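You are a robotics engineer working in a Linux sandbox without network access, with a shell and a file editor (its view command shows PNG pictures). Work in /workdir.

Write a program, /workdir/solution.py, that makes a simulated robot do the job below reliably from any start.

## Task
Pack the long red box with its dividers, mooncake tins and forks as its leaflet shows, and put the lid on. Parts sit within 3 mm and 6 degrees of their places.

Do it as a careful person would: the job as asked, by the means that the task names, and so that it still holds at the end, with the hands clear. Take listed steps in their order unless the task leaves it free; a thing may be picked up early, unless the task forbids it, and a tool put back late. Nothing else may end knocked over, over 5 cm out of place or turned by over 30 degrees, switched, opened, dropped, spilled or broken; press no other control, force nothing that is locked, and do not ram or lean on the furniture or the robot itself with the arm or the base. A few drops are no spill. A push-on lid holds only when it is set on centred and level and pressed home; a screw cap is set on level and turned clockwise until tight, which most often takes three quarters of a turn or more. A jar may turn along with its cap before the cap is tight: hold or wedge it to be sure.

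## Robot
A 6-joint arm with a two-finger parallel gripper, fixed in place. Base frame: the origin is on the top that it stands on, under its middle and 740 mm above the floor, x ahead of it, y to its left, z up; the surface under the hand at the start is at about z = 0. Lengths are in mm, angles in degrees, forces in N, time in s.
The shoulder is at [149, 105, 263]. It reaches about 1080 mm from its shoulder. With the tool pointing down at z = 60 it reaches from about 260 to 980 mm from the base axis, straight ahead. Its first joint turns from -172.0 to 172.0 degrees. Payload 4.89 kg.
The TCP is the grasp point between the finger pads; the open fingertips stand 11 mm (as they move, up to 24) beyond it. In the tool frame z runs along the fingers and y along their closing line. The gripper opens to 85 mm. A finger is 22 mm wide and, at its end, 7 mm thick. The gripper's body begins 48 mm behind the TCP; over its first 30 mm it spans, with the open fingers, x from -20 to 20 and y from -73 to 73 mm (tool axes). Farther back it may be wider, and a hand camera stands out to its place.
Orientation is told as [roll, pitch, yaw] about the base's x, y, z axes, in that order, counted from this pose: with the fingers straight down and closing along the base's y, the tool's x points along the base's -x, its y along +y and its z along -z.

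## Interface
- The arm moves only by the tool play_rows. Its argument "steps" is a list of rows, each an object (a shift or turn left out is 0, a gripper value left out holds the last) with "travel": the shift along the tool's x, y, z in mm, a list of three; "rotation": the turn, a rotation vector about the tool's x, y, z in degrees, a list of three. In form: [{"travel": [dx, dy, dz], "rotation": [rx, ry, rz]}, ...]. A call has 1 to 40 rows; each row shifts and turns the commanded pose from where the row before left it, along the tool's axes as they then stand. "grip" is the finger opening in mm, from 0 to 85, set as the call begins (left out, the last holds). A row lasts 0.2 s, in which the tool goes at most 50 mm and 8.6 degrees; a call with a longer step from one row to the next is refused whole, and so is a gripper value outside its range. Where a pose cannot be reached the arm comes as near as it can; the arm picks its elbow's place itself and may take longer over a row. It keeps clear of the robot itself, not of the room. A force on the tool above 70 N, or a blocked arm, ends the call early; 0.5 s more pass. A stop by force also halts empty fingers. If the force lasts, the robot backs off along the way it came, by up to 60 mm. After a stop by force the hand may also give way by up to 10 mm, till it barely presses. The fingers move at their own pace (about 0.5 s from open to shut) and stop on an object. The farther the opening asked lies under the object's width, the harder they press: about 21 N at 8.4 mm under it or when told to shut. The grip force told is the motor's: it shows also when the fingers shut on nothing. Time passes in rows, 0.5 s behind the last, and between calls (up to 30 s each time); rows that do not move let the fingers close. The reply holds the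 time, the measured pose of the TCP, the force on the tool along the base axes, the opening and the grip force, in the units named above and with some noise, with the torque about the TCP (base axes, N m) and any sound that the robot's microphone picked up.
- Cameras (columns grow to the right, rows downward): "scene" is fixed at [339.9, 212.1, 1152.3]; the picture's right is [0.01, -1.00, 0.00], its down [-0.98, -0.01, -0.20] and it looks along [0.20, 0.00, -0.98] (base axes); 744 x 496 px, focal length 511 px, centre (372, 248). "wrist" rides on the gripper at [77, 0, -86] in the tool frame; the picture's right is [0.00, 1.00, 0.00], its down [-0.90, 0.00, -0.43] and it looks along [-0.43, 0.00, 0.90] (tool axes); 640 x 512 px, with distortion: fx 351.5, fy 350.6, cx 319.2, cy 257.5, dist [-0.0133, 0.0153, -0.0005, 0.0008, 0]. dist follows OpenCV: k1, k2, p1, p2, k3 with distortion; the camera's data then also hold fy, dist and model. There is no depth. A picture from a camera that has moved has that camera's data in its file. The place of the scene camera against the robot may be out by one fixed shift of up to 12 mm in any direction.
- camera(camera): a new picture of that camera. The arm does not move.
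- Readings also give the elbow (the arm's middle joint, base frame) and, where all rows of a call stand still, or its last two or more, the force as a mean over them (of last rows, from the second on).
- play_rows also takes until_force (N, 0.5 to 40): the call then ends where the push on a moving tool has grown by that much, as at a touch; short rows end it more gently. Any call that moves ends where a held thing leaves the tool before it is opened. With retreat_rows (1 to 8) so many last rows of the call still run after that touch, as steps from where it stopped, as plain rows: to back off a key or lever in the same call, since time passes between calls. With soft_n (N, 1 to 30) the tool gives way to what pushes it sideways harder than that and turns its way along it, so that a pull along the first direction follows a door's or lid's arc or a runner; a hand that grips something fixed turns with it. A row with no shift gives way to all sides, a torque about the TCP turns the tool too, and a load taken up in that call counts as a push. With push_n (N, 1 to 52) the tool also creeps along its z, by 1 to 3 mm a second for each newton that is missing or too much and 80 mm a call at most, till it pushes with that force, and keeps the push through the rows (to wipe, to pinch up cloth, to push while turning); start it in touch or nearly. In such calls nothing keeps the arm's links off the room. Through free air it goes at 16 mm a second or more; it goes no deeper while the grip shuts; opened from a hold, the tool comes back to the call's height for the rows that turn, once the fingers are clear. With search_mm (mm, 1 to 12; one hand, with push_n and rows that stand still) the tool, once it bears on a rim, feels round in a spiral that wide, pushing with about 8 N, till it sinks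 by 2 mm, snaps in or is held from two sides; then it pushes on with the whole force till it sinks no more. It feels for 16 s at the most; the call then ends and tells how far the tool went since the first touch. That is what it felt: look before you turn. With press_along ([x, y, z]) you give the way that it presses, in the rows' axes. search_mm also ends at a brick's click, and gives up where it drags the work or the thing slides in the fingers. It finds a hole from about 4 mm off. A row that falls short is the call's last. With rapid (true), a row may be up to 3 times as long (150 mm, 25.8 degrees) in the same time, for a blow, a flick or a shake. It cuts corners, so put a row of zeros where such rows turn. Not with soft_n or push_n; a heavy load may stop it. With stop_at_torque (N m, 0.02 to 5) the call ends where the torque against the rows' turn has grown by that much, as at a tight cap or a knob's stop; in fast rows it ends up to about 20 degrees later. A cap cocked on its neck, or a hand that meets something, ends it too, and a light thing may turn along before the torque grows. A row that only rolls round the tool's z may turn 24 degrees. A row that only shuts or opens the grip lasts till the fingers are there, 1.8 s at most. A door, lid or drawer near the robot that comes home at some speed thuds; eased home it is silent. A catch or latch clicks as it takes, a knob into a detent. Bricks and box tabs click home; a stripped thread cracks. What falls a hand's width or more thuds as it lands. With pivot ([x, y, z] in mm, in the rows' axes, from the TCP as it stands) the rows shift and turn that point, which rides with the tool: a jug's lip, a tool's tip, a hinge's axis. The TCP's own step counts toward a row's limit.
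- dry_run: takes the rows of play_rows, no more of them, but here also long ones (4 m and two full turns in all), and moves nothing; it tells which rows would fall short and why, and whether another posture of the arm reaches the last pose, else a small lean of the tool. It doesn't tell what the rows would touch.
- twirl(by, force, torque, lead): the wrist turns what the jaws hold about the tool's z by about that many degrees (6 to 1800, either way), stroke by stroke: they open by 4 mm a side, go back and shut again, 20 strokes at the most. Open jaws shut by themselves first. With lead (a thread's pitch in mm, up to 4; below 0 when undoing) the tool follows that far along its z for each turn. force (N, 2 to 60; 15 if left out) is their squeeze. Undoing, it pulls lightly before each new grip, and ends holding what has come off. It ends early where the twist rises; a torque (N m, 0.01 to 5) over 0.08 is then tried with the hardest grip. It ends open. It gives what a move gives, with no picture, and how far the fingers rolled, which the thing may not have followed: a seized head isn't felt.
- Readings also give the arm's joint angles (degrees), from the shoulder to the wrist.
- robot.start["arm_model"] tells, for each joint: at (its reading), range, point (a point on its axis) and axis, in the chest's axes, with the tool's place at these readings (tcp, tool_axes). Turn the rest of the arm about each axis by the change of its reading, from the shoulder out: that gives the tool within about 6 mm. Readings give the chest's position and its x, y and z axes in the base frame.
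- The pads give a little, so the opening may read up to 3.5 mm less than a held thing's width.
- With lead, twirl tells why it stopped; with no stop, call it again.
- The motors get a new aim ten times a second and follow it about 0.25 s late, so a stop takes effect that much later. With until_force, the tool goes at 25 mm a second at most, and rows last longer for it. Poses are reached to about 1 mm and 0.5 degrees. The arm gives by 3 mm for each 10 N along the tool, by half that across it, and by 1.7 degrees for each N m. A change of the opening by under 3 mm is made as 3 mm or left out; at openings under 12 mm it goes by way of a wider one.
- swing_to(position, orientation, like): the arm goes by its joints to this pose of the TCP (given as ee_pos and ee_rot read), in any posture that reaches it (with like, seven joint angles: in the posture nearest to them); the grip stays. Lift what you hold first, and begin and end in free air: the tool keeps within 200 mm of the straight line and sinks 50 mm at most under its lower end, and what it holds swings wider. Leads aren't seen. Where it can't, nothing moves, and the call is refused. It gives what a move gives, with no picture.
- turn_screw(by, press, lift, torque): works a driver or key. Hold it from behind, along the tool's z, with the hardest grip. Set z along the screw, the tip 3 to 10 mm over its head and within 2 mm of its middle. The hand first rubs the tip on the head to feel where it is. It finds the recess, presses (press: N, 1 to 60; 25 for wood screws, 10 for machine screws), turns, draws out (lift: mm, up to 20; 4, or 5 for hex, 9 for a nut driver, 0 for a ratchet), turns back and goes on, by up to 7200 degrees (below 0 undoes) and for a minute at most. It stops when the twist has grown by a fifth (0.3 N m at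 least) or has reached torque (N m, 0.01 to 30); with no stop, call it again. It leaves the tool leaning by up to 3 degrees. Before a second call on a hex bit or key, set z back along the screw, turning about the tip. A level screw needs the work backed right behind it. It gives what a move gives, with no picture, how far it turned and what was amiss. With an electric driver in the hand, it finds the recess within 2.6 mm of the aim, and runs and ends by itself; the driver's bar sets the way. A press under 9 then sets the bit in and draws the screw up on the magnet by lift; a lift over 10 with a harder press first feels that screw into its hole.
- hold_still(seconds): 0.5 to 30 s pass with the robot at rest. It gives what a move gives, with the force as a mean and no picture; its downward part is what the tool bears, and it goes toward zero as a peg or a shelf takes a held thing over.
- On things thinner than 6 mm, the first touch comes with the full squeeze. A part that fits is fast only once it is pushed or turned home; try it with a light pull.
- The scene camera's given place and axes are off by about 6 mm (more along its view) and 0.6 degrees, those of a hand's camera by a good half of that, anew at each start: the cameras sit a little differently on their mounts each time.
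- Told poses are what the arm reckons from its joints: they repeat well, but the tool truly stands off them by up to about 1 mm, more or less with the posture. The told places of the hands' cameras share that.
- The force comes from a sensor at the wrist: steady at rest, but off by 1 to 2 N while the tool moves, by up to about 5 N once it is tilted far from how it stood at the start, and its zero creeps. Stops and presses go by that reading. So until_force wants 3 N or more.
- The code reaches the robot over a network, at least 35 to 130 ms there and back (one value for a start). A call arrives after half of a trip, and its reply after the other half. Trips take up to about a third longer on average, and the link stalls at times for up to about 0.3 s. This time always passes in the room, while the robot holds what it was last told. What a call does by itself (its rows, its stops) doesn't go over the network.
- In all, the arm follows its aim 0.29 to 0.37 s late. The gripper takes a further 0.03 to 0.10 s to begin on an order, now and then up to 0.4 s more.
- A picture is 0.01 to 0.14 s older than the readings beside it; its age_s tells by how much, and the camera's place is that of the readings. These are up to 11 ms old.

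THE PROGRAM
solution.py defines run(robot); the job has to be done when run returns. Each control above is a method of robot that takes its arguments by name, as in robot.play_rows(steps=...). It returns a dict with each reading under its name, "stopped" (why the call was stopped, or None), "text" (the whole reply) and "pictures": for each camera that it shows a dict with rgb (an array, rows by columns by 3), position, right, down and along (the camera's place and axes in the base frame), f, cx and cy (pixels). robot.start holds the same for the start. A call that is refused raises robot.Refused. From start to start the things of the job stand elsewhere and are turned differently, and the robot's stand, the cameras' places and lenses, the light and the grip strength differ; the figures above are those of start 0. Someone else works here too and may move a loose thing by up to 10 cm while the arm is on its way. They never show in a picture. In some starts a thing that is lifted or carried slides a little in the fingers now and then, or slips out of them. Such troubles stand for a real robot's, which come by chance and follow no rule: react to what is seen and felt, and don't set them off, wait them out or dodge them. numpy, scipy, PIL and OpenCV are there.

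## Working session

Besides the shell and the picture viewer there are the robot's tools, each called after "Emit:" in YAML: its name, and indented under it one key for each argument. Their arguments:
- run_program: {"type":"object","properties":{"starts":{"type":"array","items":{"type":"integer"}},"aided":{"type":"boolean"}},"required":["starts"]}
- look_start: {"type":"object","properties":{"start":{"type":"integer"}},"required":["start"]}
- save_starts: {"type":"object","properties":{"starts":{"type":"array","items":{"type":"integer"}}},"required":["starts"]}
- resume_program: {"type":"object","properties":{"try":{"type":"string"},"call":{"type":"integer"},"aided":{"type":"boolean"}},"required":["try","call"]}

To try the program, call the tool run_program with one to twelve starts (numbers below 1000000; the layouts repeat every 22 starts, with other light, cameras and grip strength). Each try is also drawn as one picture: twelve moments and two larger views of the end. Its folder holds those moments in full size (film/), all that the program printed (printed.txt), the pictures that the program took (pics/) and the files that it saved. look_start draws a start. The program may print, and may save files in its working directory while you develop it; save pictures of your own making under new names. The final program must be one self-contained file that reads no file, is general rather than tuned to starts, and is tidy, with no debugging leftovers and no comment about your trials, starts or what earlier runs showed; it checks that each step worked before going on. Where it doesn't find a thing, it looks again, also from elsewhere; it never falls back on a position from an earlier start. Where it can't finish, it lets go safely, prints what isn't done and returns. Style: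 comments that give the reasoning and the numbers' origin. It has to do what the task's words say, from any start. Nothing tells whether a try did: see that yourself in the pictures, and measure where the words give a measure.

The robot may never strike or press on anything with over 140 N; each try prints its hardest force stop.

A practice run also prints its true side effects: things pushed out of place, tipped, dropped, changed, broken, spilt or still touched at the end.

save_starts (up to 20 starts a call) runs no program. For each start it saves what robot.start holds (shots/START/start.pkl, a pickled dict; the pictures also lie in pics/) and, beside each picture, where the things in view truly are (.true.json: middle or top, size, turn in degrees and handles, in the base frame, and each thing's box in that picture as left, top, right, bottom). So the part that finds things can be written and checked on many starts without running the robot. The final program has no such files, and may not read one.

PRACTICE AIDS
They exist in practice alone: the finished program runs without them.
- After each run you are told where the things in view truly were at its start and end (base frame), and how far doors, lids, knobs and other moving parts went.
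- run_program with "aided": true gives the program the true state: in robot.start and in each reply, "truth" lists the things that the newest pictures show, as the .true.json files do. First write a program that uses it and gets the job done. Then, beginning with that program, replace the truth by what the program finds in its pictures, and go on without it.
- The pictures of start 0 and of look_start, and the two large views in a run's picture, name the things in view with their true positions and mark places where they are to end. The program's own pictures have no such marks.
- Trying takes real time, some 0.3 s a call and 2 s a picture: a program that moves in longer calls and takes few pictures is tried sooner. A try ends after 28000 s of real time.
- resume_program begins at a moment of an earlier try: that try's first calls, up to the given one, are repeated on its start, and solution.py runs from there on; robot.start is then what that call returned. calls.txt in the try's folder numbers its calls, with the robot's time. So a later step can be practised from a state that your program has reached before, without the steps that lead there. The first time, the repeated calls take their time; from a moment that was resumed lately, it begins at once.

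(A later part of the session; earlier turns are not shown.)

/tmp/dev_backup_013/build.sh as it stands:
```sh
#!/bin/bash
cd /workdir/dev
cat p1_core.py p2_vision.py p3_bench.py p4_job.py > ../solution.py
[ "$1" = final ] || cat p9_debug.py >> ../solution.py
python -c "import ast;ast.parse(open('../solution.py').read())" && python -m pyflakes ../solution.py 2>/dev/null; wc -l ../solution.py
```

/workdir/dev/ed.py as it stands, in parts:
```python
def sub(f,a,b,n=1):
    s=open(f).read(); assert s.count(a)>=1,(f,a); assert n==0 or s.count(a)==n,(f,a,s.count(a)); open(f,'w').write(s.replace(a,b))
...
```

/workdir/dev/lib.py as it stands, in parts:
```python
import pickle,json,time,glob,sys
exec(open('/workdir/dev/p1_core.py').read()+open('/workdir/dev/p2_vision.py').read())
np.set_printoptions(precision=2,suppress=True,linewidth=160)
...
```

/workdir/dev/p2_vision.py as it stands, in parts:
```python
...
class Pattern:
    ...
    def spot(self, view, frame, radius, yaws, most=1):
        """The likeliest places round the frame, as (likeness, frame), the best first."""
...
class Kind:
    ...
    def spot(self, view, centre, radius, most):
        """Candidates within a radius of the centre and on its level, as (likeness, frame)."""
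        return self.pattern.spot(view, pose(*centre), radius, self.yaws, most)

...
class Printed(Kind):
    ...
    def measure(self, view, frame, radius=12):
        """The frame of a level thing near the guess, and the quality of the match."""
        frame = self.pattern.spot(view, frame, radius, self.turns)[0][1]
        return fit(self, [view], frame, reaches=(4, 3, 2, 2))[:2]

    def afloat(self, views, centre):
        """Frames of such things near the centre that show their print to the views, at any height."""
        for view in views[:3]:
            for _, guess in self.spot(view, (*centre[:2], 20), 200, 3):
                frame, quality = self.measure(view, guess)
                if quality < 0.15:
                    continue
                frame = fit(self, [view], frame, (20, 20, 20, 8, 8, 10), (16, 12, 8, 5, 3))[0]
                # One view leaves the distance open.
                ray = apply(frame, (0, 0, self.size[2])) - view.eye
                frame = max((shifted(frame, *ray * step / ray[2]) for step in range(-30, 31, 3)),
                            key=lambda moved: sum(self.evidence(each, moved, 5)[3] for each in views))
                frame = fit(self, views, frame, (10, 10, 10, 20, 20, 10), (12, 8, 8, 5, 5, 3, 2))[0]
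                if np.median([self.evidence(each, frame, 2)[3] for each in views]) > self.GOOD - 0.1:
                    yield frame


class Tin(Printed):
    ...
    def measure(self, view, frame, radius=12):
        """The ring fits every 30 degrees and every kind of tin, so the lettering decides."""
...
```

```bash
cd /workdir/dev; sed -n 1,330p p4_job.py
```

```text
# --------------------------------------------------------------------------
# Grips and places
# --------------------------------------------------------------------------

class Grip:
    """A way of taking a part, with all the holds (tool poses in the part's frame) that it allows."""

    LEANS = 0, 6, -6, 12, -12, 20, -20, 30, -30, 40, -40

    def __init__(self, openings, tips, offsets=(0,), yaws=(0, 180), leans=LEANS, rolls=(0,),
                 bases=(np.eye(4),), twists=(0,)):
        """openings holds the part's width between the pads, and the openings asked to come, to hold and
        to let go.  The hand comes down the z of a base, till its tips are at that height.  offsets,
        yaws, leans and rolls are where along the part and how turned it may be; twists are how far
        the shutting fingers may turn the part about its lower edge."""
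        self.width, self.wide, self.tight, self.loose = openings
        choices = list(itertools.product(bases, offsets, yaws, leans, rolls, twists))
        # The hand leans about its closing line, which lowers one corner of the 22 mm pads.
        # Rolled, it has to reach deeper for its upper finger to bear.
        self.holds = np.array([base @ pose(0, 0, tips + 11 * np.sin(np.radians(abs(lean))) - abs(roll) / 4, yaw)
                               @ pose(-offset, pitch=lean, roll=roll) @ DOWN @ pose(z=-fingertip(self.width))
                               for base, offset, yaw, lean, roll, _ in choices])
        self.aims = np.array([pose(y=-np.sign(twist), roll=twist) for *_, twist in choices]) @ self.holds
        # Held off its middle, a part is apt to swing in the fingers; a roll or twist is the last resort.
        self.cost = np.array([0.15 * abs(offset) + 40 * bool(roll) + 2 * abs(twist)
                              for _, offset, _, _, roll, twist in choices])


# Tins and carton are held by the part that stands above the box's rim.  The carton cracks in a
# full grip, so it gets 2.5 mm of squeeze, about 7 N.
BESIDE_NOTCH = [*range(-45, -16, 4), *range(17, 46, 4)]
GRIPS = {**dict.fromkeys(TINS, Grip((51, 68, 41, 58), 30.5, yaws=np.arange(0, 360, 7.5))),
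         LONG: Grip((3, 18, 0, 13), 11, range(0, 101, 5)),
         SHORT: Grip((3, 18, 0, 13), 11, BESIDE_NOTCH),
         CARTON: Grip((24, 40, 21.5, 33), 25, range(-48, 49, 12), rolls=(0, 12, -12, 20, -20)),
         LID: Grip((28, 50, 15, 45), 45, yaws=(90, 270))}
# How far a part may sit off in the fingers.  A held divider is seen edge-on, which shows neither
# its height nor its slope.
IN_HAND = {**dict.fromkeys(TINS, (3, 3, 3, 4, 4, 4)),
           **dict.fromkeys((LONG, SHORT), (3, 1, FIXED, FIXED, FIXED, 0.4)),
           CARTON: (3, 1, 3, FIXED, 4, 1), LID: (2, 2, 2, 3, 2, 3)}
# How far above its seat a part may be let go; the others have to be right down.
DROPS = {**dict.fromkeys(TINS, 2), CARTON: 7}

# A fallen tin is taken round its middle, as deep as there is room for, or else by its ends.
ROUND_TIN = Grip((51, 57, 41, 62), 0, yaws=(0,), leans=(0,), bases=[
    pose(z=21, yaw=yaw, pitch=pitch) @ pose(z=-depth)
    for yaw in range(0, 360, 20) for pitch in range(-165, 181, 15) for depth in (8, 2, -3)])
ROUND_TIN.cost += np.tile((0, 10, 30), len(ROUND_TIN.cost) // 3)
BY_ITS_ENDS = Grip((42, 48, 32, 54), 7, yaws=(90, 270), bases=[pose(z=21, yaw=yaw, pitch=90) for yaw in (-20, 0, 20)])
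# A divider or carton that lies flat is taken by its long edges, with the fingertips right down.
BY_ITS_EDGES = {kind: Grip(openings, tips, offsets, leans=leans,
                           bases=[pose(z=kind.size[2] / 2, roll=roll) for roll in (-90, 90)])
                for kind, openings, tips, offsets, leans in (
                    (LONG, (26, 32, 17, 36), 0, range(-112, 113, 16), (0, 15, -15, 30, -30)),
                    (SHORT, (26, 32, 17, 36), 0, range(-60, 61, 12), (0, 15, -15, 30, -30)),
                    (CARTON, (38, 46, 35.5, 50), -4, (-48, 48), Grip.LEANS))}
# Where there is room under a flat divider, the hand comes in aslant and lifts it into its usual hold.
# The shutting fingers push it out by up to 12 mm, so they start right down at its foot.
SCOOPS = {kind: Grip((3, 44, 0, 13), 1, offsets, leans=(0, 12, -12), twists=(-40, -30, -20, 20, 30, 40))
          for kind, offsets in ((LONG, range(-100, 101, 20)), (SHORT, (-45, -35, -20, 20, 35, 45)))}

# The leaflet's steps, with each part's place in the box's frame, whose +x end is the fork bay.
# The main bay's middle is at x = -16, and its cells are 64.5 by 66.2 mm apart.
COLUMNS = -16 + 64.5 * np.array([-1.5, -0.5, 0.5, 1.5])
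DIVIDERS = [(LONG, pose(-16, 0, FLOOR))] + [(SHORT, pose(-16 + 64.5 * notch, 0, FLOOR, 90)) for notch in (-1, 0, 1)]
CONTENTS = [(tin, pose(COLUMNS[column], 33.1 * row, FLOOR)) for tin, column, row in (
    (GOLD, 2, 1), (GOLD, 1, -1), (RED, 3, 1), (RED, 0, -1),
    (BLUE, 0, 1), (BLUE, 3, -1), (GREEN, 1, 1), (GREEN, 2, -1))] + [(CARTON, pose(129, 0, FLOOR, 90))]
# Each stage hides the one before, which is therefore inspected once more as a whole.
STAGES = DIVIDERS, CONTENTS, [(LID, pose(z=12))]


def ways(kind, place):
    """A divider fits both ways round."""
    return [place, place @ pose(yaw=180)] if isinstance(kind, Divider) else [place]


def laid(kind, spot, roll):
    """The frame of a part that is rolled so far and rests on the spot, a level frame under its middle."""
    frame = spot @ pose(roll=roll) @ pose(z=-kind.size[2] / 2)
    return shifted(frame, z=spot[2, 3] - Thing(kind, frame).corners()[:, 2].min())


def backed(tools, distance, is_aslant):
    """The tool poses drawn back: straight up, or else along the fingers."""
    return tools @ pose(z=-distance) if is_aslant else shifted(tools, z=distance)


class Planner:
    """Chooses how a part is taken and where it goes next."""

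    def __init__(self, bench):
        self.bench, self.kin = bench, bench.arm.kin

    def room(self, thing, tools, opening):
        """Clearance from the box or holder and their contents, and from everything else."""
        bench = self.bench
        exact = [other for other in bench.things if other is not thing
                 and (other.kind in (BOX, HOLDER) or other.position[2] > 3)]
        return [clearance(self.kin, tools, opening, solids) for solids in
                ([solid for other in exact for solid in other.solids()], bench.solids(exact + [thing]))]

    def effort(self, thing, tools, opening, distances, is_aslant=False):
        """The cost of working at each tool pose and so far back from it; infinite where there is no room."""
        cost = np.full(len(tools), np.inf)
        # Within 15 degrees of level, the hand would lie on the table.
        steep = tools[:, 2, 2] < -0.26
        exact, rough = np.min([self.room(thing, backed(tools[steep], distance, is_aslant), opening)
                               for distance in distances], 0)
        cost[steep] = np.where((exact > 0.8) & (rough > 0), self.bench.strain(tools[steep])
                               + 2 * np.maximum(18 - rough, 0) + 2 * np.maximum(2.5 - exact, 0), np.inf)
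        return cost

    def skew(self, kind, holds):
        """How far from straight down the camera sees a held divider's end, in degrees.

        A divider has 1.4 mm of end play.  Seen from straight above, its end shows
        where it is, however high it sits in the fingers.
        """
        cameras = holds @ self.bench.camera
        sight = kind.size * [0.5, 0, 1] * np.sign(holds[:, :3, 0] + [0, 0, 2]) - cameras[:, :3, 3]
        seen = np.einsum('ni,nij->nj', sight, cameras[:, :3, :3])
        return np.where(seen[:, 1] > -0.66 * seen[:, 2],
                        np.degrees(np.arctan2(np.abs(sight[:, 0]), -sight[:, 2])), np.inf)

    def taking(self, thing, grip, frame):
        """The cost of each of the grip's holds, with the part lying at that frame."""
        cost = grip.cost + self.effort(thing, frame @ grip.aims, grip.wide, (0, 16, 32, 50), thing.has_fallen)
        if grip.width == 3:
            cost += self.skew(thing.kind, grip.holds)
        # Whatever spoilt an earlier try, glare or something in the way, may spare another hold.
        return cost + sum(8 * are_alike(grip.holds, hold, 20) for hold in thing.tried)

    def choose(self, thing, grip, goals, is_for_box):
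        """The number of the best hold and the goal that it suits, or None."""
        if thing is self.bench.held:
            holds, cost = inv(thing.in_hand)[None], np.where([grip is thing.grip], 0, np.inf)
        else:
            holds, cost = grip.holds, self.taking(thing, grip, thing.frame)
        if is_for_box:
            # What is held askew is too uncertain for the box.
            cost[np.abs(holds[:, 2, 1]) > 0.17] = np.inf
        numbers = np.flatnonzero(cost < np.inf)
        goals = list(goals) if len(numbers) else []
        # The fingers may stop short in the box; on open ground, the touch is felt for.
        heights = DROPS.get(thing.kind, 0) if is_for_box else 2, 30, 60
        costs = np.array([cost[numbers] + self.effort(thing, goal @ holds[numbers], grip.loose, heights)
                          for goal in goals])
        if not np.any(costs < np.inf):
            return None
        goal, hold = np.unravel_index(costs.argmin(), costs.shape)
        return numbers[hold], goals[goal]

    def on_the_table(self, thing, roll=0):
        """Places on the open table between the things, in easy reach, for a change of grip."""
        bench, origin = self.bench, self.kin.origin
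        x, y = np.meshgrid(*[np.arange(-450, 451, 20)] * 2)
        spots = bench.box.position * (1, 1, 0) + np.column_stack([x.ravel(), y.ravel(), np.zeros(x.size)])
        sides = ConvexHull(np.vstack([other.corners() for other in bench.things]
                                     + [other.origin[:3, 3] for other in bench.things])[:, :2]).equations
        spots = spots[(spots[:, :2] @ sides[:, :2].T + sides[:, 2]).max(1) < -25]
        room = np.min([solid.distance(spots + (0, 0, z)) for z in (5, 45, 90)
                       for solid in bench.solids([thing]) + FIXED_SOLIDS[1:]], 0)
        room[BOX.covers(apply(inv(bench.box.frame), spots))] = 0
        room -= thing.kind.size[0] / 2
        reach = norm(spots[:, :2] - origin[:2], axis=1)
        cost = (4 * np.maximum(55 - room, 0) + np.maximum(np.abs(reach - 570) - 200, 0)
                + 0.1 * norm(spots - thing.position, axis=1))
        for spot in spots[room > 15][np.argsort(cost[room > 15])[:12:4]]:
            yield from (laid(thing.kind, pose(*spot, yaw), roll) for yaw in range(0, 360, 45))
        if thing.kind is LID:
            yield thing.origin

    def on_a_tin(self, thing, rolls):
        """Places on top of a tin with room round the part; there the hand can get under its end."""
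        tins = [tin for tin in self.bench.things if tin.kind in TINS and not tin.has_fallen]
        solids = self.bench.solids([thing])
        for tin in sorted(tins, key=lambda tin: abs(self.kin.radius(tin.position) - 600))[:3]:
            for yaw, roll in itertools.product(range(0, 360, 30), rolls):
                frame = laid(thing.kind, pose(*tin.position + (0, 0, 42), yaw) @ pose(6), roll)
                points = Thing(thing.kind, shifted(frame, z=8)).edges()
                if min(solid.distance(points).min() for solid in solids) > 6:
                    yield frame

    def for_scooping(self, thing):
        """The places on a tin from which a flat divider is scooped up best."""
        frames = list(self.on_a_tin(thing, (-90, 90)))
        costs = np.array([self.taking(thing, SCOOPS[thing.kind], frame).min() for frame in frames])
        yield from (frames[number] for number in np.argsort(costs)[:16] if costs[number] < costs.min() + 25)

    def options(self, thing, place):
        """Grips with the goals that they can serve and whether those lie in the box, the most direct first."""
        kind = thing.kind
        in_box = [self.bench.box.frame @ way for way in ways(kind, place)]
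        if isinstance(kind, Divider):
            yield GRIPS[kind], in_box, True
            if thing.has_fallen:
                yield SCOOPS[kind], in_box, True
                yield BY_ITS_EDGES[kind], self.for_scooping(thing), False
            return
        # The print of a fallen part is read once it stands on the table again.
        if not thing.has_fallen:
            yield GRIPS[kind], in_box, True
        yield ROUND_TIN if thing.has_fallen and kind.is_round else GRIPS[kind], self.on_the_table(thing), False
        if thing.has_fallen and kind.is_round:
            yield from ((grip, self.on_the_table(thing, 90), False) for grip in (ROUND_TIN, BY_ITS_ENDS))
        if thing.has_fallen and kind is CARTON:
            # Let go within 32 degrees of upright, the carton settles on its base.
            yield BY_ITS_EDGES[kind], self.on_a_tin(thing, (-20, 20)), False

    def plan(self, thing, place):
        """The grip, the hold's number, the goal and whether that is in the box; None if nothing suits."""
        for grip, goals, is_for_box in self.options(thing, place):
            choice = self.choose(thing, grip, goals, is_for_box)
            if choice is not None:
                return grip, *choice, is_for_box
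        return None

    def stroke(self, thing, starts, shift):
        """Of the places for the shut fingertips, the tool pose with most room along the shift, or None."""
        tools = np.array([pose(*start, yaw) @ pose(z=11 * np.sin(np.radians(abs(lean))), pitch=lean) @ DOWN
                          @ pose(z=-fingertip(0)) for start, yaw in starts for lean in (0, 15, -15, 30, -30)])
        cost = np.max([self.effort(thing, shifted(tools, *share * shift), 0, (2, 30)) for share in (0, 0.5, 1)], 0)
        return tools[cost.argmin()] if cost.min() < np.inf else None

    def ways_out(self, thing):
        """Level shifts that are free for a fallen part, first those that let a grip get at it soonest."""
        grip = ROUND_TIN if thing.kind.is_round else BY_ITS_EDGES.get(thing.kind, GRIPS[thing.kind])
        solids, points, found = self.bench.solids([thing]), thing.edges() + (0, 0, 2), []
        for bearing in range(0, 360, 30):
            for length in range(4, 61, 4):
                shift = apply(pose(yaw=bearing), (length, 0, 0))
                if min(solid.distance(points + shift).min() for solid in solids) < -0.5:
                    break
                if length in (4, 8, 16, 32, 60):
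                    cost = min(self.taking(thing, grip, shifted(thing.frame, *shift)).min(), 500)
                    cost += 60 * sum(earlier @ shift > 0.8 * length * norm(earlier) for earlier in thing.dragged)
                    found.append((cost + 0.5 * abs(length - 25), shift))
        return [shift for _, shift in sorted(found, key=lambda each: each[0])]


# --------------------------------------------------------------------------
# The job
# --------------------------------------------------------------------------

class Packer:
    TRIES = 12

    def __init__(self, robot):
        self.bench = Bench(robot)
        self.arm, self.planner = self.bench.arm, Planner(self.bench)
        self.done = []              # the parts that are packed, each with its place
        self.is_shaken = False      # something has fallen since the dividers were inspected

    # ----- handling

    def follow(self, tin):
        """Measures a tin on its side once more from just above it, as it may still have been rolling."""
        frame, quality = FALLEN[tin.kind].refine([self.bench.look().balance()], tin.frame, (16, 12, 8, 5, 3, 2),
                                                 self.bench.screens(tin), FIXED)
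        shift = (frame - tin.frame)[:2, 3]
        if quality > Fallen.GOOD and norm(shift) > 3:
            tin.frame = shifted(tin.frame, *shift)

    def take(self, thing, grip, number):
        """Grips the thing and lifts it clear."""
        bench, arm, aim = self.bench, self.arm, grip.aims[number]
        thing.tried.append(grip.holds[number])
        # A fallen part's place is less sure, so the fingers open wider where there is room.
        arm.grip(next(wide for wide in grip.wide + thing.has_fallen * np.array([20, 10, 4, 0]) if wide == grip.wide
                      or min(self.planner.room(thing, (thing.frame @ aim @ pose(z=-4))[None], wide)) > 3))
        bench.travel(backed(thing.frame @ aim, 50, thing.has_fallen))
        if not thing.has_fallen and not bench.confirm(thing, bench.look()):
            raise Trouble(f'the {thing.kind} is not where it was')
        if thing.kind.is_round and abs(thing.frame[2, 2]) < 0.3:
            self.follow(thing)
        target = thing.frame @ aim
        arm.settle(backed(target, 26, thing.has_fallen))
        # To bite a flat divider's 3 mm edges, the tips go on till they touch what it lies on.
        beyond = 5 * (grip.width == 26)
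        is_free = arm.feel(target @ pose(z=beyond), 3)
        if (inv(target) @ arm.tool)[2, 3] < -2.5:
            raise Trouble(f'the fingers met something on their way to the {thing.kind}')
        if beyond:
            # They come forward as they shut, and would jam there.
            arm.move(target @ pose(z=0.7) if is_free else arm.tool @ pose(z=-1.2))
        arm.grip(grip.tight)
        # The pads give, so the opening may read up to 3.5 mm less than the width.
        if not max(grip.width - 4, 1.5) < arm.opening < grip.width + 2.5:
            raise Trouble(f'the fingers did not shut on the {thing.kind}')
        bench.held, thing.grip, thing.in_hand = thing, grip, inv(grip.holds[number])
        thing.in_hand[2, 3] += (inv(arm.tool) @ target)[2, 3]
        if not thing.has_fallen:
            thing.origin = thing.frame
        # A slow lift clears the box's rim, or as much as the robot's overhanging plate allows.
        lifts = np.array([shifted(arm.tool, z=height) for height in range(32, 8, -4)])
        arm.move(lifts[(clearance(arm.kin, lifts, grip.width, [], bench.load()) > 4).argmax()], 6)
        if thing.has_fallen and grip.width == 3:
            self.level(thing)

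    def let_go(self, thing, frame):
        self.arm.grip(thing.grip.loose)
        self.bench.held, thing.frame = None, frame
        # A hand that isn't upright may have a finger under the part.
        is_aslant = abs(self.arm.tool[2, 1]) > 0.4
        self.arm.move(backed(self.arm.tool, 40, is_aslant), 8)

    def set_down(self, thing, goal):
        """Lowers the held thing till it touches, at a goal outside the box, and lets go."""
        target = goal @ inv(thing.in_hand)
        self.bench.travel(shifted(target, z=30))
        # It may sit higher or lower in the fingers than is known, but they have to stay off the table.
        lows = np.array([shifted(target, z=height) for height in range(-8, 3)])
        self.arm.feel(lows[(clearance(self.arm.kin, lows, thing.grip.width, []) > 0).argmax()], 3)
        self.arm.move(shifted(self.arm.tool, z=1))
        thing.has_fallen = tilt_of(goal) > 1 or goal[2, 3] > 1 or thing.has_fallen and thing.kind.is_round
        self.let_go(thing, goal)

    def drag(self, thing):
        """Draws a fallen part that no grip can get at toward open ground, under the shut fingertips."""
        arm, top = self.arm, thing.middle + (0, 0, np.abs(thing.frame[2, 1:3]) @ thing.kind.size[1:] / 2)
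        starts = [(top + along * thing.frame[:3, 0], yaw_of(thing.frame) + turn) for turn in range(0, 360, 45)
                  for along in ([0] if thing.kind.is_round else thing.kind.size[0] * np.array([0, -0.2, 0.2]))]
        for shift in self.planner.ways_out(thing)[:20]:
            tool = self.planner.stroke(thing, starts, shift)
            if tool is not None:
                arm.grip(0)
```

```bash
cd /workdir/dev; sed -n 330,630p p4_job.py; cat p9_debug.py
```

```text
                arm.grip(0)
                self.bench.travel(shifted(tool, z=30))
                thing.dragged.append(shift)
                if not arm.feel(shifted(tool, z=-10), 3):
                    # The rubber pads grip better than the table does.
                    arm.play([arm.tool] * 4 + list(line(arm.tool, shifted(arm.tool, *shift), 3)),
                             push_n=5, press_along=(-arm.tool[2, :3]).tolist())
                    thing.frame = shifted(thing.frame, *shift)
                arm.move(shifted(arm.tool, z=40), 8)
                return
        raise Trouble(f'the {thing.kind} cannot be reached')

    def in_hand(self, thing):
        """Measures how the thing sits in the fingers; returns the view, or None if it didn't show."""
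        view = self.bench.look(past_load=False)
        pad = apply(inv(thing.in_hand), (0, 0, 15))
        # It may have slid down by more than a fit can follow.
        slides = [0] if isinstance(thing.kind, Divider) else [0, 5, 10]
        frame, quality, error = max((fit(thing.kind, [view], shifted(thing.frame, z=-slide),
                                         IN_HAND[thing.kind], (16, 12, 8, 5, 3, 2, 2), pivot=pad)
                                     for slide in slides), key=lambda found: found[1])
        if quality < Kind.STILL_THERE or error[0] > 1:
            return None
        thing.frame, thing.in_hand = frame, inv(self.arm.tool) @ frame
        view.hide(thing.corners())
        return view

    def hover(self, thing, place, aside=0, turn=0):
        """Takes the held thing over its place, or as far as can be to the camera's side of it."""
        bench = self.bench
        # From higher up, the box's ends show beside the lid.
        tool = shifted(bench.box.frame @ place @ pose(yaw=turn) @ inv(thing.in_hand),
                       z=85 if thing.kind is LID else 62)
        tools = np.array([shifted(tool, *share * aside * tool[:2, 0]) for share in (1, 0.7, 0.4, 0)])
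        room = clearance(self.arm.kin, tools, self.arm.opening, bench.solids(), bench.load())
        bench.travel(tools[np.minimum(room, Arm.MARGIN + 2).argmax()])

    def line_up(self, thing, place):
        """Measures the held thing and the box from over the place; returns the tool pose that seats it."""
        bench, is_divider = self.bench, isinstance(thing.kind, Divider)
        # A divider's end shows best against the box's dark floor, and the lid has to leave part
        # of the box in sight.  A turn takes the glare off a print.
        for turn in (0, 30, -30):
            self.hover(thing, place, -33 * (is_divider or thing.kind is LID), turn)
            view = self.in_hand(thing)
            if view is not None:
                break
        else:
            if is_divider:
                self.level(thing)
            else:
                self.put_aside(thing)
            raise Trouble(f'the {thing.kind} does not show in the hand')
        if is_divider:
            self.hover(thing, place, 40)
            view = bench.look()
        if not bench.confirm(bench.box, view):
            self.find_box(thing)
            self.hover(thing, place)
        return bench.box.frame @ place @ inv(thing.in_hand)

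    def put_aside(self, thing):
        """Sets the held thing down on the open table, or else where it came from."""
        choice = self.planner.choose(thing, thing.grip, self.planner.on_the_table(thing), False)
        self.set_down(thing, thing.origin if choice is None else choice[1])

    def find_box(self, thing):
        """Takes a better look at the box with a thing in the hand; only the lid is too big for that."""
        box, before = self.bench.box, self.bench.box.frame
        if thing.kind is LID:
            self.set_down(thing, thing.origin)
        self.bench.locate(box)
        if thing.kind is LID or gap(before, box.frame)[0] > 3:
            raise Trouble('the box was not where it had been')

    def level(self, thing):
        """Stands a held divider on two of the box's walls and takes it anew, level and at a known height."""
        bench, arm = self.bench, self.arm
        pad = apply(inv(thing.in_hand), (0, 0, fingertip(3)))
        # The long one spans the box at a slant; a short one spans a corner, with the pads in between.
        if thing.kind is LONG:
            rests = [pose(z=34, yaw=yaw) @ pose(x) for yaw in (45, 135, 225, 315) for x in (0, -20, 20)]
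        else:
            rests = [pose(118 * end, 39 * side, 34, turn - 45 * end * side) @ pose(-np.clip(pad[0], -20, 20))
                     for end in (-1, 1) for side in (-1, 1) for turn in (0, 180)]
        rests = bench.box.frame @ np.array(rests)
        tools = shifted(rests @ inv(thing.in_hand), z=12 - pad[2])
        cost = self.planner.effort(thing, tools, thing.grip.loose, (0, 40))
        if cost.min() == np.inf:
            return
        rest, target = rests[cost.argmin()], tools[cost.argmin()]
        bench.travel(shifted(target, z=45))
        if arm.feel(shifted(target, z=-14), 3, 15):
            raise Trouble(f'the {thing.kind} did not come to rest on the box')
        arm.grip(thing.grip.loose)
        arm.feel(target, 3)
        arm.grip(thing.grip.tight)
        thing.in_hand = inv(arm.tool) @ rest
        if arm.opening < 1.5:
            raise Trouble(f'the {thing.kind} fell off the box')
        arm.move(shifted(arm.tool, z=20), 8)

    def thread(self, thing, target):
        """Gets a divider's ends inside the box's walls; returns the tool pose that seats it from there.

        It has only 1 mm of end play.  So one end dips in first, 3 mm short of its wall, and
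        slides up against that; the other end, 12 mm higher, is then sure to clear its own.
        """
        arm, length, rim = self.arm, thing.kind.size[0], BOX.size[2] - FLOOR
        # The end that is farther from the pads leads, as that one may have sagged.
        side = -np.sign(apply(inv(thing.in_hand), (0, 0, 15))[0])
        end = pose(side * length / 2, 0, 5)

        def dipped(along, depth, rise):
            return (target @ thing.in_hand @ pose(side * along, 0, rim - depth) @ end
                    @ pose(pitch=side * np.degrees(rise / length)) @ inv(thing.in_hand @ end))

        steps = np.array([dipped(-3, -10, 12), dipped(-3, 5, 12), dipped(1, 5, 12), dipped(1, 5, 0)])
        if np.isnan(arm.kin.joints(steps)).any():
            return target
        arm.settle(steps[0])
        if arm.feel(steps[1], 2):
            arm.move(steps[2], 2)
            arm.feel(steps[3], 2)
        return dipped(0.5, rim, 0)

    def put(self, thing, place):
        """Sets the held thing in its place in the box and lets go."""
        bench, arm = self.bench, self.arm
        target = self.line_up(thing, place)
        # Where the fingers would meet the box first, they stop short and the part drops home.
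        steps = np.array([shifted(target, z=height) for height in range(20)])
        short = (self.planner.room(thing, steps, thing.grip.loose)[0] > 1).argmax()
        arm.move(shifted(target, z=55), 25)
        if isinstance(thing.kind, Divider):
            target = self.thread(thing, target)
        else:
            arm.settle(shifted(target, z=34))
        # What has to be right down is felt onto its seat.  A tin would shift under that push.
        arm.feel(shifted(target, z=short or (-0.5 if thing.kind in DROPS else -4)), 2)
        if arm.tool[2, 3] - target[2, 3] - short > 2.5:
            arm.move(shifted(target, z=62), 8)
            if isinstance(thing.kind, Divider):
                self.level(thing)
            else:
                # Nothing but a divider that has been turned can be in a cell's way.
                self.is_shaken = True
            raise Trouble(f'the {thing.kind} caught on something')
        if thing.kind is LID:
            # The arm gives by 3 mm for each 10 N, so this presses the lid home.
            arm.feel(shifted(target, z=-10), 2, 15)
            arm.move(target)
        thing.has_fallen = False
        self.let_go(thing, bench.box.frame @ place)

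    def square(self, thing, turn):
        """Turns a short divider back about its notch, with the shut fingers in a cell that it has swung into."""
        arm, right = self.arm, thing.frame @ pose(yaw=-turn)
        # The fingers start in the cell's middle, and bear 11 mm from theirs.
        for end in (-1, 1):
            side = end * np.sign(turn)
            starts = [(apply(right, (44 * end, 32 * side, 18)), yaw_of(right) + yaw) for yaw in (0, 180)]
            shift = -21 * side * right[:3, 1]
            tool = self.planner.stroke(thing, starts, shift)
            if tool is not None:
                arm.grip(0)
                self.bench.travel(shifted(tool, z=45))
                if arm.feel(tool, 3):
                    arm.feel(shifted(tool, *shift), 2)
                    arm.move(shifted(arm.tool, *-shift / 4), 5)
                    thing.frame = right
                arm.move(shifted(arm.tool, z=45), 8)
                return

    def recover(self):
        """Gets the hand clear after a step that failed."""
        bench, arm = self.bench, self.arm
        thing, stop = bench.held, str(arm.reply['stopped'])
        if 'blocked' in stop or 'passed its limit' in stop:
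            bench.bumps.append(arm.tool)
        if thing is not None and ('left the tool' in stop or arm.opening < max(thing.grip.width - 4, 1.5)):
            # The arm stops some 70 mm past where the part slipped out.
            frame = arm.tool @ thing.in_hand
            back = (thing.origin - frame)[:2, 3]
            thing.frame = pose(*frame[:2, 3] + back * min(0.5, 70 / (norm(back) + 1)), 0, yaw_of(frame))
            bench.held, thing.has_fallen, self.is_shaken = None, True, True
        if bench.held is None:
            arm.grip(min(arm.opening + 10, 85))
            if abs(arm.tool[2, 1]) > 0.4:
                arm.play(line(arm.tool, backed(arm.tool, 40, True), 8))
        arm.play(line(arm.tool, shifted(arm.tool, z=np.clip(130 - arm.tool[2, 3], 0, 60)), 8))

    # ----- the steps

    def error(self, thing, place):
        """How far a thing's middle is from its place in the box, in mm and degrees.

        The long divider counts by its ends, which have to stand between the box's ribs.
        """
        spots = [pose(x, 0, thing.kind.size[2] / 2) for x in ((-127, 127) if thing.kind is LONG else (0,))]
        return min((max(gap(thing.frame @ spot, self.bench.box.frame @ way @ spot) for spot in spots)
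                    for way in ways(thing.kind, place)), key=lambda error: error[1])

    def is_placed(self, thing, place, view):
        bench = self.bench
        if view is None or self.error(thing, place)[0] > 20:
            return False
        bench.confirm(bench.box, view)
        # A divider was felt to reach the floor, but its foot may have slid sideways.
        spread = (0.5, 3, FIXED, 6, FIXED, 2) if isinstance(thing.kind, Divider) else RESTING
        if thing.kind is CARTON:
            spread = 10, 10, 5, FIXED, 5, 10
        frame, quality, _ = fit(thing.kind, [view], thing.frame, spread, (5, 3, 2, 2), bench.screens(thing))
        distance, angle = self.error(Thing(thing.kind, frame), place)
        print(f'{thing.kind}: {distance:.1f} mm and {angle:.1f} degrees from its place')
        return quality > thing.kind.GOOD and distance < 2.2 and angle < 4

    def inspect_dividers(self):
        """Only their notches hold the short dividers, so a part that falls on one can turn it."""
        bench, self.is_shaken = self.bench, False
        shorts = [(thing, place) for thing, place in self.done if thing.kind is SHORT]
        for _ in range(3 if shorts else 0):
            view, is_square = bench.locate(bench.box), True
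            for thing, place in shorts:
                right = bench.box.frame @ place
                frame, quality, _ = max((fit(SHORT, [view], right @ pose(yaw=turn), (0.5, 1, FIXED, 2, FIXED, 4),
                                             (7, 4, 3, 2), bench.screens(thing)) for turn in range(-28, 29, 4)),
                                        key=lambda found: found[1])
                turn = yaw_of(inv(right) @ frame)
                if quality > Plain.GOOD and abs(turn) > 3.5:
                    thing.frame, is_square = frame, False
                    self.square(thing, turn)
            if is_square:
                return

    def pack(self, thing, place):
        """Brings a part to its place; returns the view that shows it there."""
        bench = self.bench
        for _ in range(self.TRIES):
            try:
                if bench.held is None:
                    view = bench.locate(thing)
                    if self.is_shaken and not thing.has_fallen:
                        self.inspect_dividers()
                    if self.is_placed(thing, place, view):
                        return view
                plan = self.planner.plan(thing, place)
                if plan is None and thing.has_fallen and bench.held is None:
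                    self.drag(thing)
                    continue
                if plan is None:
                    raise Trouble(f'no grip suits the {thing.kind}')
                grip, number, goal, is_for_box = plan
                if bench.held is None:
                    self.take(thing, grip, number)
                if is_for_box:
                    self.put(thing, inv(bench.box.frame) @ goal)
                else:
                    self.set_down(thing, goal)
            except Trouble as trouble:
                print(f'Trying again: {trouble}')
                self.recover()
        raise Trouble(f'the {thing.kind} could not be put in its place')

    def run(self):
        bench = self.bench
        bench.survey()
        for stage in STAGES:
            for kind, place in stage:
                thing = min((thing for thing in bench.all(kind) if thing not in dict(self.done)),
                            key=lambda thing: norm(thing.position - bench.box.position))
                view = self.pack(thing, place)
                self.done.append((thing, place))
            # A later part may have shifted an earlier one.
            for thing, place in self.done[-len(stage):-1]:
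                if not self.is_placed(thing, place, view):
                    view = self.pack(thing, place)

    def give_up(self):
        """Sets down what is still held, right below the hand if need be, and lifts the hand clear."""
        bench, arm = self.bench, self.arm
        if bench.held is not None:
            try:
                self.put_aside(bench.held)
            except Trouble:
                with contextlib.suppress(Trouble):
                    arm.feel(shifted(arm.tool, z=-arm.tool[2, 3]), 3)
                bench.held = None
        self.recover()


def run(robot):
    packer = Packer(robot)
    try:
        packer.run()
        print('The box is packed and its lid is on.')
    except (Trouble, robot.Refused) as trouble:
        packer.give_up()
        left = [kind for stage in STAGES for kind, _ in stage][len(packer.done):]
        print(f"Not done: {trouble}. Still to pack: {', '.join(map(str, left))}.")


# ======== development only ========
import pickle, time, traceback
np.set_printoptions(precision=1, suppress=True, linewidth=160)
LOG = open('log.txt', 'w')
STATE = {'n': 0}; VIEWS = []
_print = print
def log(*a):
    _print(*a, file=LOG, flush=True)
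def tw(m): return np.r_[m[:3, 3], Rotation.from_matrix(m[:3, :3]).as_rotvec(degrees=True)]
class Spy:
    def __init__(self, robot):
        self.robot, self.start, self.Refused = robot, robot.start, robot.Refused
    def __getattr__(self, name):
        def call(**k):
            STATE['n'] += 1
            r = getattr(self.robot, name)(**k)
            if name == 'camera':
                b = STATE.get('bench'); STATE['pic'] = STATE.get('pic', 0) + 1
                log(f"  #{STATE['n']} camera {k['camera']} p{STATE['pic']}")
                if b: VIEWS.append(dict(n=STATE['n'], tool=b.arm.tool, opening=b.arm.opening, truth=r.get('truth'), t=b.arm.reply['time_s'], mount=b.mount, held=b.held and (b.things.index(b.held), b.held.in_hand), things=[(t.kind.name, t.frame) for t in b.things]))
            elif r.get('stopped') or r.get('heard') or any('reach' in key for key in r):
                log(f"  #{STATE['n']} {name} t={r.get('time_s')} pos={r.get('ee_pos')} open={r.get('opening')} F={r.get('wrist_force')} stopped={str(r.get('stopped')).replace('the force on the tool changed by as much as was asked; the commanded pose now lies on the row', 'FORCE').replace(chr(39) + 's line, as far along as the tool got', '')} heard={r.get('heard')}", [(key, r[key]) for key in r if 'reach' in key])
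            return r
        return call
_fit = fit
def fit(kind, views, frame, *a, **k):
    r = _fit(kind, views, frame, *a, **k)
    import sys
    who = sys._getframe(1).f_code.co_name
    if who not in ('measure', 'detect') and not (who == '<genexpr>' and r[1] < .5): log(f'    fit[{who}] {kind} q={r[1]:.2f} d={tw(inv(frame) @ r[0])} sd={r[2]}')
    return r
def traced(cls, name, show):
    f = getattr(cls, name)
    def g(self, *a, **k):
        log(f"{name} #{STATE['n']} t={self.arm.reply['time_s']} cpu={time.process_time():.0f}", show(self, *a))
        STATE['bench'] = getattr(self, 'bench', self)
        if name in SAVE: dump(self.bench if hasattr(self, 'bench') else self, f"state{STATE['n']}.pkl")
        try:
            r = f(self, *a, **k)
            return r
        except Trouble as e:
            log(f'  TROUBLE in {name}: {e}'); raise
    setattr(cls, name, g)
SAVE = ('pack', 'take', 'drag')
def dump(b, file):
    pickle.dump(dict(things=[(t.kind.name, t.frame) for t in b.things], fallen=[t.has_fallen for t in b.things], points=b.points.astype(np.int16), mount=b.mount, middle=b.middle, start=b.start, camera=b.camera, tool=b.arm.tool), open(file, 'wb'))
def th(t): return f'{t.kind} at {t.position} yaw {yaw_of(t.frame):.1f}' + f' FALLEN tilt {tilt_of(t.frame):.0f}' * bool(t.has_fallen)
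def hd(h): return f'hold {h[:3, 3]} yaw {yaw_of(h @ DOWN):.0f} lean {tilt_of(h @ DOWN):.0f}'
traced(Bench, 'overview', lambda s, t, *a: f'{t} missing {list(map(str, s.missing()))}')
traced(Bench, 'calibrate', lambda s: f'{len(s.points)} points')
traced(Bench, 'locate', lambda s, t: th(t))
traced(Packer, 'pack', lambda s, k, p, *a: f'{k.kind} mount {tw(s.bench.mount)}')
def gn(g): return next(n for n, d in (('plain', GRIPS), ('round', {0: ROUND_TIN}), ('ends', {0: BY_ITS_ENDS}), ('edges', BY_ITS_EDGES), ('scoop', SCOOPS)) if g in d.values())
traced(Packer, 'take', lambda s, t, g, n: f'{th(t)} {gn(g)} {hd(g.holds[n])} tool lean {tilt_of(t.frame @ g.aims[n] @ DOWN):.0f}')
traced(Packer, 'set_down', lambda s, t, g: f'{t.kind} open {s.arm.opening} to {g[:3, 3]} tilt {tilt_of(g):.0f}')
traced(Packer, 'drag', lambda s, t: th(t))
traced(Packer, 'square', lambda s, t, turn: f'{th(t)} {turn:.1f}')
traced(Packer, 'inspect_dividers', lambda s: '')
_round = Bench.look_round
def look_round(self, thing, place):
    r = _round(self, thing, place)
    log(f"look_round #{STATE['n']} {place} -> {r} {thing.kind} middle {thing.middle} tilt {tilt_of(thing.frame):.0f} yaw {yaw_of(thing.frame):.0f} cpu={time.process_time():.0f}")
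    return r
Bench.look_round = look_round
traced(Packer, 'put', lambda s, t, g, *a: f'open {s.arm.opening} grip {s.arm.reply["grip_force"]}')
traced(Packer, 'level', lambda s, t: '')
_moved = Bench.moved
def moved(self, thing, frame):
    if gap(thing.frame, frame)[0] > 8: log(f'  MOVED {thing.kind} {tw(inv(thing.frame) @ frame)}')
    _moved(self, thing, frame)
Bench.moved = moved
traced(Packer, 'recover', lambda s: f'open {s.arm.opening} at {s.arm.tool[:3, 3]}')
def print(text):
    log('  >>', text)
    if 'from its place' not in text: _print(text[:110])
_run = run
def run(robot):
    try: _run(Spy(robot))
    finally: pickle.dump(VIEWS, open('views.pkl', 'wb'))
    log(f'end cpu={time.process_time():.0f}')
```

```bash
cd /workdir/dev; cat fd.py; cat drop.sh; cat p8_drop.py; cat e.sh ed.py
```

```text
# fallen-part estimator on the look_rounds of practice runs: fd.py [substring]; prints misfits
from lib import *
import re
exec(open('/workdir/dev/p3_bench.py').read())
sel=sys.argv[1]; part=int(sys.argv[2]); cases=[]
for f in sorted(glob.glob('/workdir/runs/02[5-9]_*/log.txt')+glob.glob('/workdir/runs/03*/log.txt')):
    run=f.split('/')[-2]; pics=[]; seen=[]
    for l in open(f):
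        m=re.search(r'camera wrist p(\d+)',l)
        if m: pics.append(int(m[1]))
        m=re.match(r'look_round #\d+ \[(.*?)\] -> (\w+) (.*) middle \[(.*?)\]',l)
        if m:
            place=np.array(m[1].split(),float); mid=np.array(m[4].split(),float)
            if re.search(sel,run+m[3]+f' p{pics[-5]} ') and not any(norm(x-place)<25 for x in seen): cases.append((run,pics[-5:],KIND[m[3]],place))
            seen.append(place)
n=0
for run,pics,k,place in cases[part::2]:
    vs=[runview(run,p) for p in pics]; s=vs[0][1]; views=[v.balance() for v,_ in vs]
    i=min((i for i,(kk,ff) in enumerate(s['things']) if kk is k),key=lambda i:norm(apply(s['things'][i][1],k.size*[0,0,.5])-place))
    others=[Thing(kk,ff) for j,(kk,ff) in enumerate(s['things']) if j!=i and norm(ff[:3,3]-place)<450]
    T=[t for _,ss in vs for t in ss['truth'] if KN.get(t['name']) is k and not any(o.kind is k and norm(o.middle-t['centre'])<8 for o in others) and norm(t['centre']-place)<170]
    if not T: continue
    tr=min(T[::-1],key=lambda t:norm(t['centre']-place)); n+=1
    t0=time.time(); F=FALLEN[k]; raw=[runview(run,p)[0] for p in pics]
    fr=next((x for x in (k.afloat(raw,place) if isinstance(k,Printed) else ()) if not any(o.kind is k and gap(o.frame,x)[0]<20 for o in others)),None); q=2
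    if fr is None: fr,q=F.find(views,place,s['things'][i][1],others)
    c=apply(fr,k.size*[0,0,.5])
    scr=[x for o in others for x in o.solids()]; pv=F.blocks[0].mean(0)
    m=[F.marked(views,x,scr) for x in (fr,fr@pose(*pv,pitch=180)@pose(*-pv))]
    if norm(c-tr['centre'])>3.5 or q<.45 or abs(tilt_of(fr)-tr['tilt'])>12 or m[0]-m[1]<.15 and tr['tilt']>45 or q<2 and tr['tilt']<30 and isinstance(k,Printed) or len(sys.argv)>3: print(run,pics[0],k,f'q={q:.2f} err',(c-tr['centre']).round(),f"tilt {tilt_of(fr):.0f}/{tr['tilt']} marks {m[0]:.2f} {m[1]:.2f} {time.time()-t0:.0f}s",flush=True)
print(n,'cases')
#!/bin/bash
# drop.sh "long=2,short=1" "tin fork lid"
cd /workdir/dev; ./build.sh; sed "s/QUOTA_HERE/$1/; s/SKIP_HERE/'$2'.split()/" p8_drop.py >> ../solution.py


# ======== development only: lets go of things in mid-air, to practise picking them up ========
QUOTA = dict(QUOTA_HERE)
SKIP = SKIP_HERE
DROPPED = {}
Packer.TRIES = 30
_hover = Packer.hover
def hover(self, thing, place, aside=0, turn=0):
    b, arm, kind = self.bench, self.arm, thing.kind
    key = 'tin' if kind in TINS else kind.name.split()[0]
    rng = STATE.setdefault('rng', np.random.default_rng(int(abs(b.middle[0]) * 1000) % 100000))
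    n = DROPPED.setdefault(id(thing), int(QUOTA.get(key, 0) + rng.random()))
    if n <= 0 or STATE.get('tries', 0) > 20: return _hover(self, thing, place, aside, turn)
    DROPPED[id(thing)] -= 1
    goal = b.box.frame @ place
    away = (thing.origin - goal)[:2, 3]; far = norm(away)
    d = min(rng.uniform(10, 130), far) if rng.random() < (.9 if kind in TINS else .5) else rng.uniform(.1, .9) * far
    xy = goal[:2, 3] + away * d / (far + 1e-6) + rng.uniform(-15, 15, 2)
    for h in (Arm.LOOSE + rng.uniform(0, 15), 100, 130):
        tool = pose(*xy, h, yaw_of(goal) + rng.uniform(-1, 1) * min(d / 3, 60)) @ inv(thing.in_hand)
        if arm.route(tool, b.solids(), b.load()) is not None: break
    else: return _hover(self, thing, place, aside, turn)
    b.travel(tool)
    on = [shifted(arm.tool, *(-away / (far + 1e-6) * s), 0) for s in (30, 60)]
    if clearance(arm.kin, np.array(on), 60, b.solids()).min() < 5: on = []
    arm.play(on, rest=2, grip=float(thing.grip.loose + 8))
    arm.grip(thing.grip.tight)
    arm.reply = dict(arm.reply, stopped='left the tool')
    log(f'DROP {kind} #{STATE["n"]} at {xy} in box frame {apply(inv(b.box.frame), np.r_[xy, 0])[:2]}')
    STATE['drop'] = STATE.get('pic', 0)
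    raise Trouble(f'DROP {kind} #{STATE["n"]}')
Packer.hover = hover
_pack = Packer.pack
def pack(self, thing, place):
    key = 'tin' if thing.kind in TINS else thing.kind.name.split()[0]
    if key in SKIP or STATE.get('failed', 0) > 1: return None
    try: return _pack(self, thing, place)
    except Trouble as e:
        print(f'FAILED {e}'); STATE['failed'] = STATE.get('failed', 0) + 1; self.give_up()
Packer.pack = pack
_print2 = print
def print(text):
    if text.startswith('Trying again: '):
        log('  >>', text); STATE['tries'] = 0 if 'DROP' in text else STATE.get('tries', 0) + 1
        if STATE['tries'] > 9: STATE['tries'] = 0; raise Trouble('too many tries')
    else: _print2(text)
#!/bin/bash
cd /workdir/dev; python - < /tmp/e.py && ./build.sh $1
def sub(f,a,b,n=1):
    s=open(f).read(); assert s.count(a)>=1,(f,a); assert n==0 or s.count(a)==n,(f,a,s.count(a)); open(f,'w').write(s.replace(a,b))
def between(f,a,b,new):
    s=open(f).read(); i=s.index(a); j=s.index(b,i) if b else len(s); open(f,'w').write(s[:i]+new+s[j:])
```

```bash
cd /workdir/dev; cat > /tmp/e.py <<'EOF'
from ed import *
sub('p2_vision.py','''            for _, guess in self.spot(view, (*centre[:2], 20), 200, 3):
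                frame, quality = self.measure(view, guess)
''','''            hits = [hit for level in (0, 16, 32, 48) for hit in self.spot(view, (*centre[:2], level), 200, 2)]
            for _, guess in sorted(hits, key=lambda hit: -hit[0])[:5]:
                frame, quality = self.measure(view, guess)
''')
EOF
./e.sh; (timeout 560 python fd.py '027.*tin' 0 > /tmp/f0.txt 2>&1 & timeout 560 python fd.py '027.*tin' 1 > /tmp/f1.txt 2>&1; wait); cat /tmp/f0.txt /tmp/f1.txt | cut -c1-150
```

```text
2390 ../solution.py
027_start45 68 gold tin q=0.65 err [0. 0. 0.] tilt 88/90 marks 0.00 -0.05 13s
027_start45 80 gold tin q=0.69 err [ 1.  0. -1.] tilt 89/90 marks 0.10 0.00 13s
027_start45 363 gold tin q=0.69 err [ 0. -0. -1.] tilt 90/90 marks 0.07 0.00 13s
027_start47 116 blue tin q=0.62 err [ 0.  1. -1.] tilt 85/90 marks 0.00 -0.07 11s
027_start48 75 gold tin q=0.75 err [ 0. -0. -1.] tilt 91/90 marks 0.00 -0.05 11s
23 cases
027_start46 199 gold tin q=0.74 err [-0.  0. -1.] tilt 88/90 marks 0.00 -0.11 13s
20 cases
```

```bash
cd /workdir/dev; ./drop.sh "tin=.6,fork=2" "lid"; cat ls.sh; cat lg.sh
```

```text
2390 ../solution.py
#!/bin/bash
# ls.sh run: one line per drop
../dev/lg.sh $1 1 2000 200 | grep -v '^level\|^put\|^pack\|^inspect\|from its place\|-> False' | grep -v "^take.*[0-9] plain" | sed -E 's/^DROP ([a-z]+) [a-z]+ (#[0-9]+).*/\n\1 \2:/; s/^look_round.*middle \[[^ ]+ [^ ]+ ([-0-9.]+) ?\] tilt ([0-9]+).*/z\1\/\2/; s/^take (#[0-9]+).*tilt [0-9]+ ([a-z]+) hold.*lean /\1 \2 /; s/^set_down.*tilt/down/; s/^(drag|square) (#[0-9]+).*/\1\2/; s/^ >> (the )?//; s/ MOVED ([a-z]+).*/M\1/; s/fingers did not shut on.*/NOSHUT/; s/fingers met some.*/MET/; s/.*caught on.*/CAUGHT/; s/.*left the tool.*/SLIP/; s/.*limit at 70.*/F70/; s/The box is packed.*//' | awk '/^$/{printf "\n";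 next}{printf "%s, ", $0}' | cut -c1-${2:-700}; echo
#!/bin/bash
# lg.sh run [from] [count]: the main steps of a run's log
grep -E '^(DROP|take|put|set_down|drag|square|level|look_round|inspect|pack)|>>|MOVED|heard=[^N]' /workdir/runs/$1/log.txt | sed -E 's/ cpu=[0-9]+//; s/ t=[0-9.]+//; s/mount.*//; s/ +/ /g; s/\[ /[/g; s/divider/div/; s/Trying again: //; s/F=\[[^]]*\] //' | grep -v '>> DROP' | tail -n +${2:-1} | head -${3:-60} | cut -c1-${4:-150}
```

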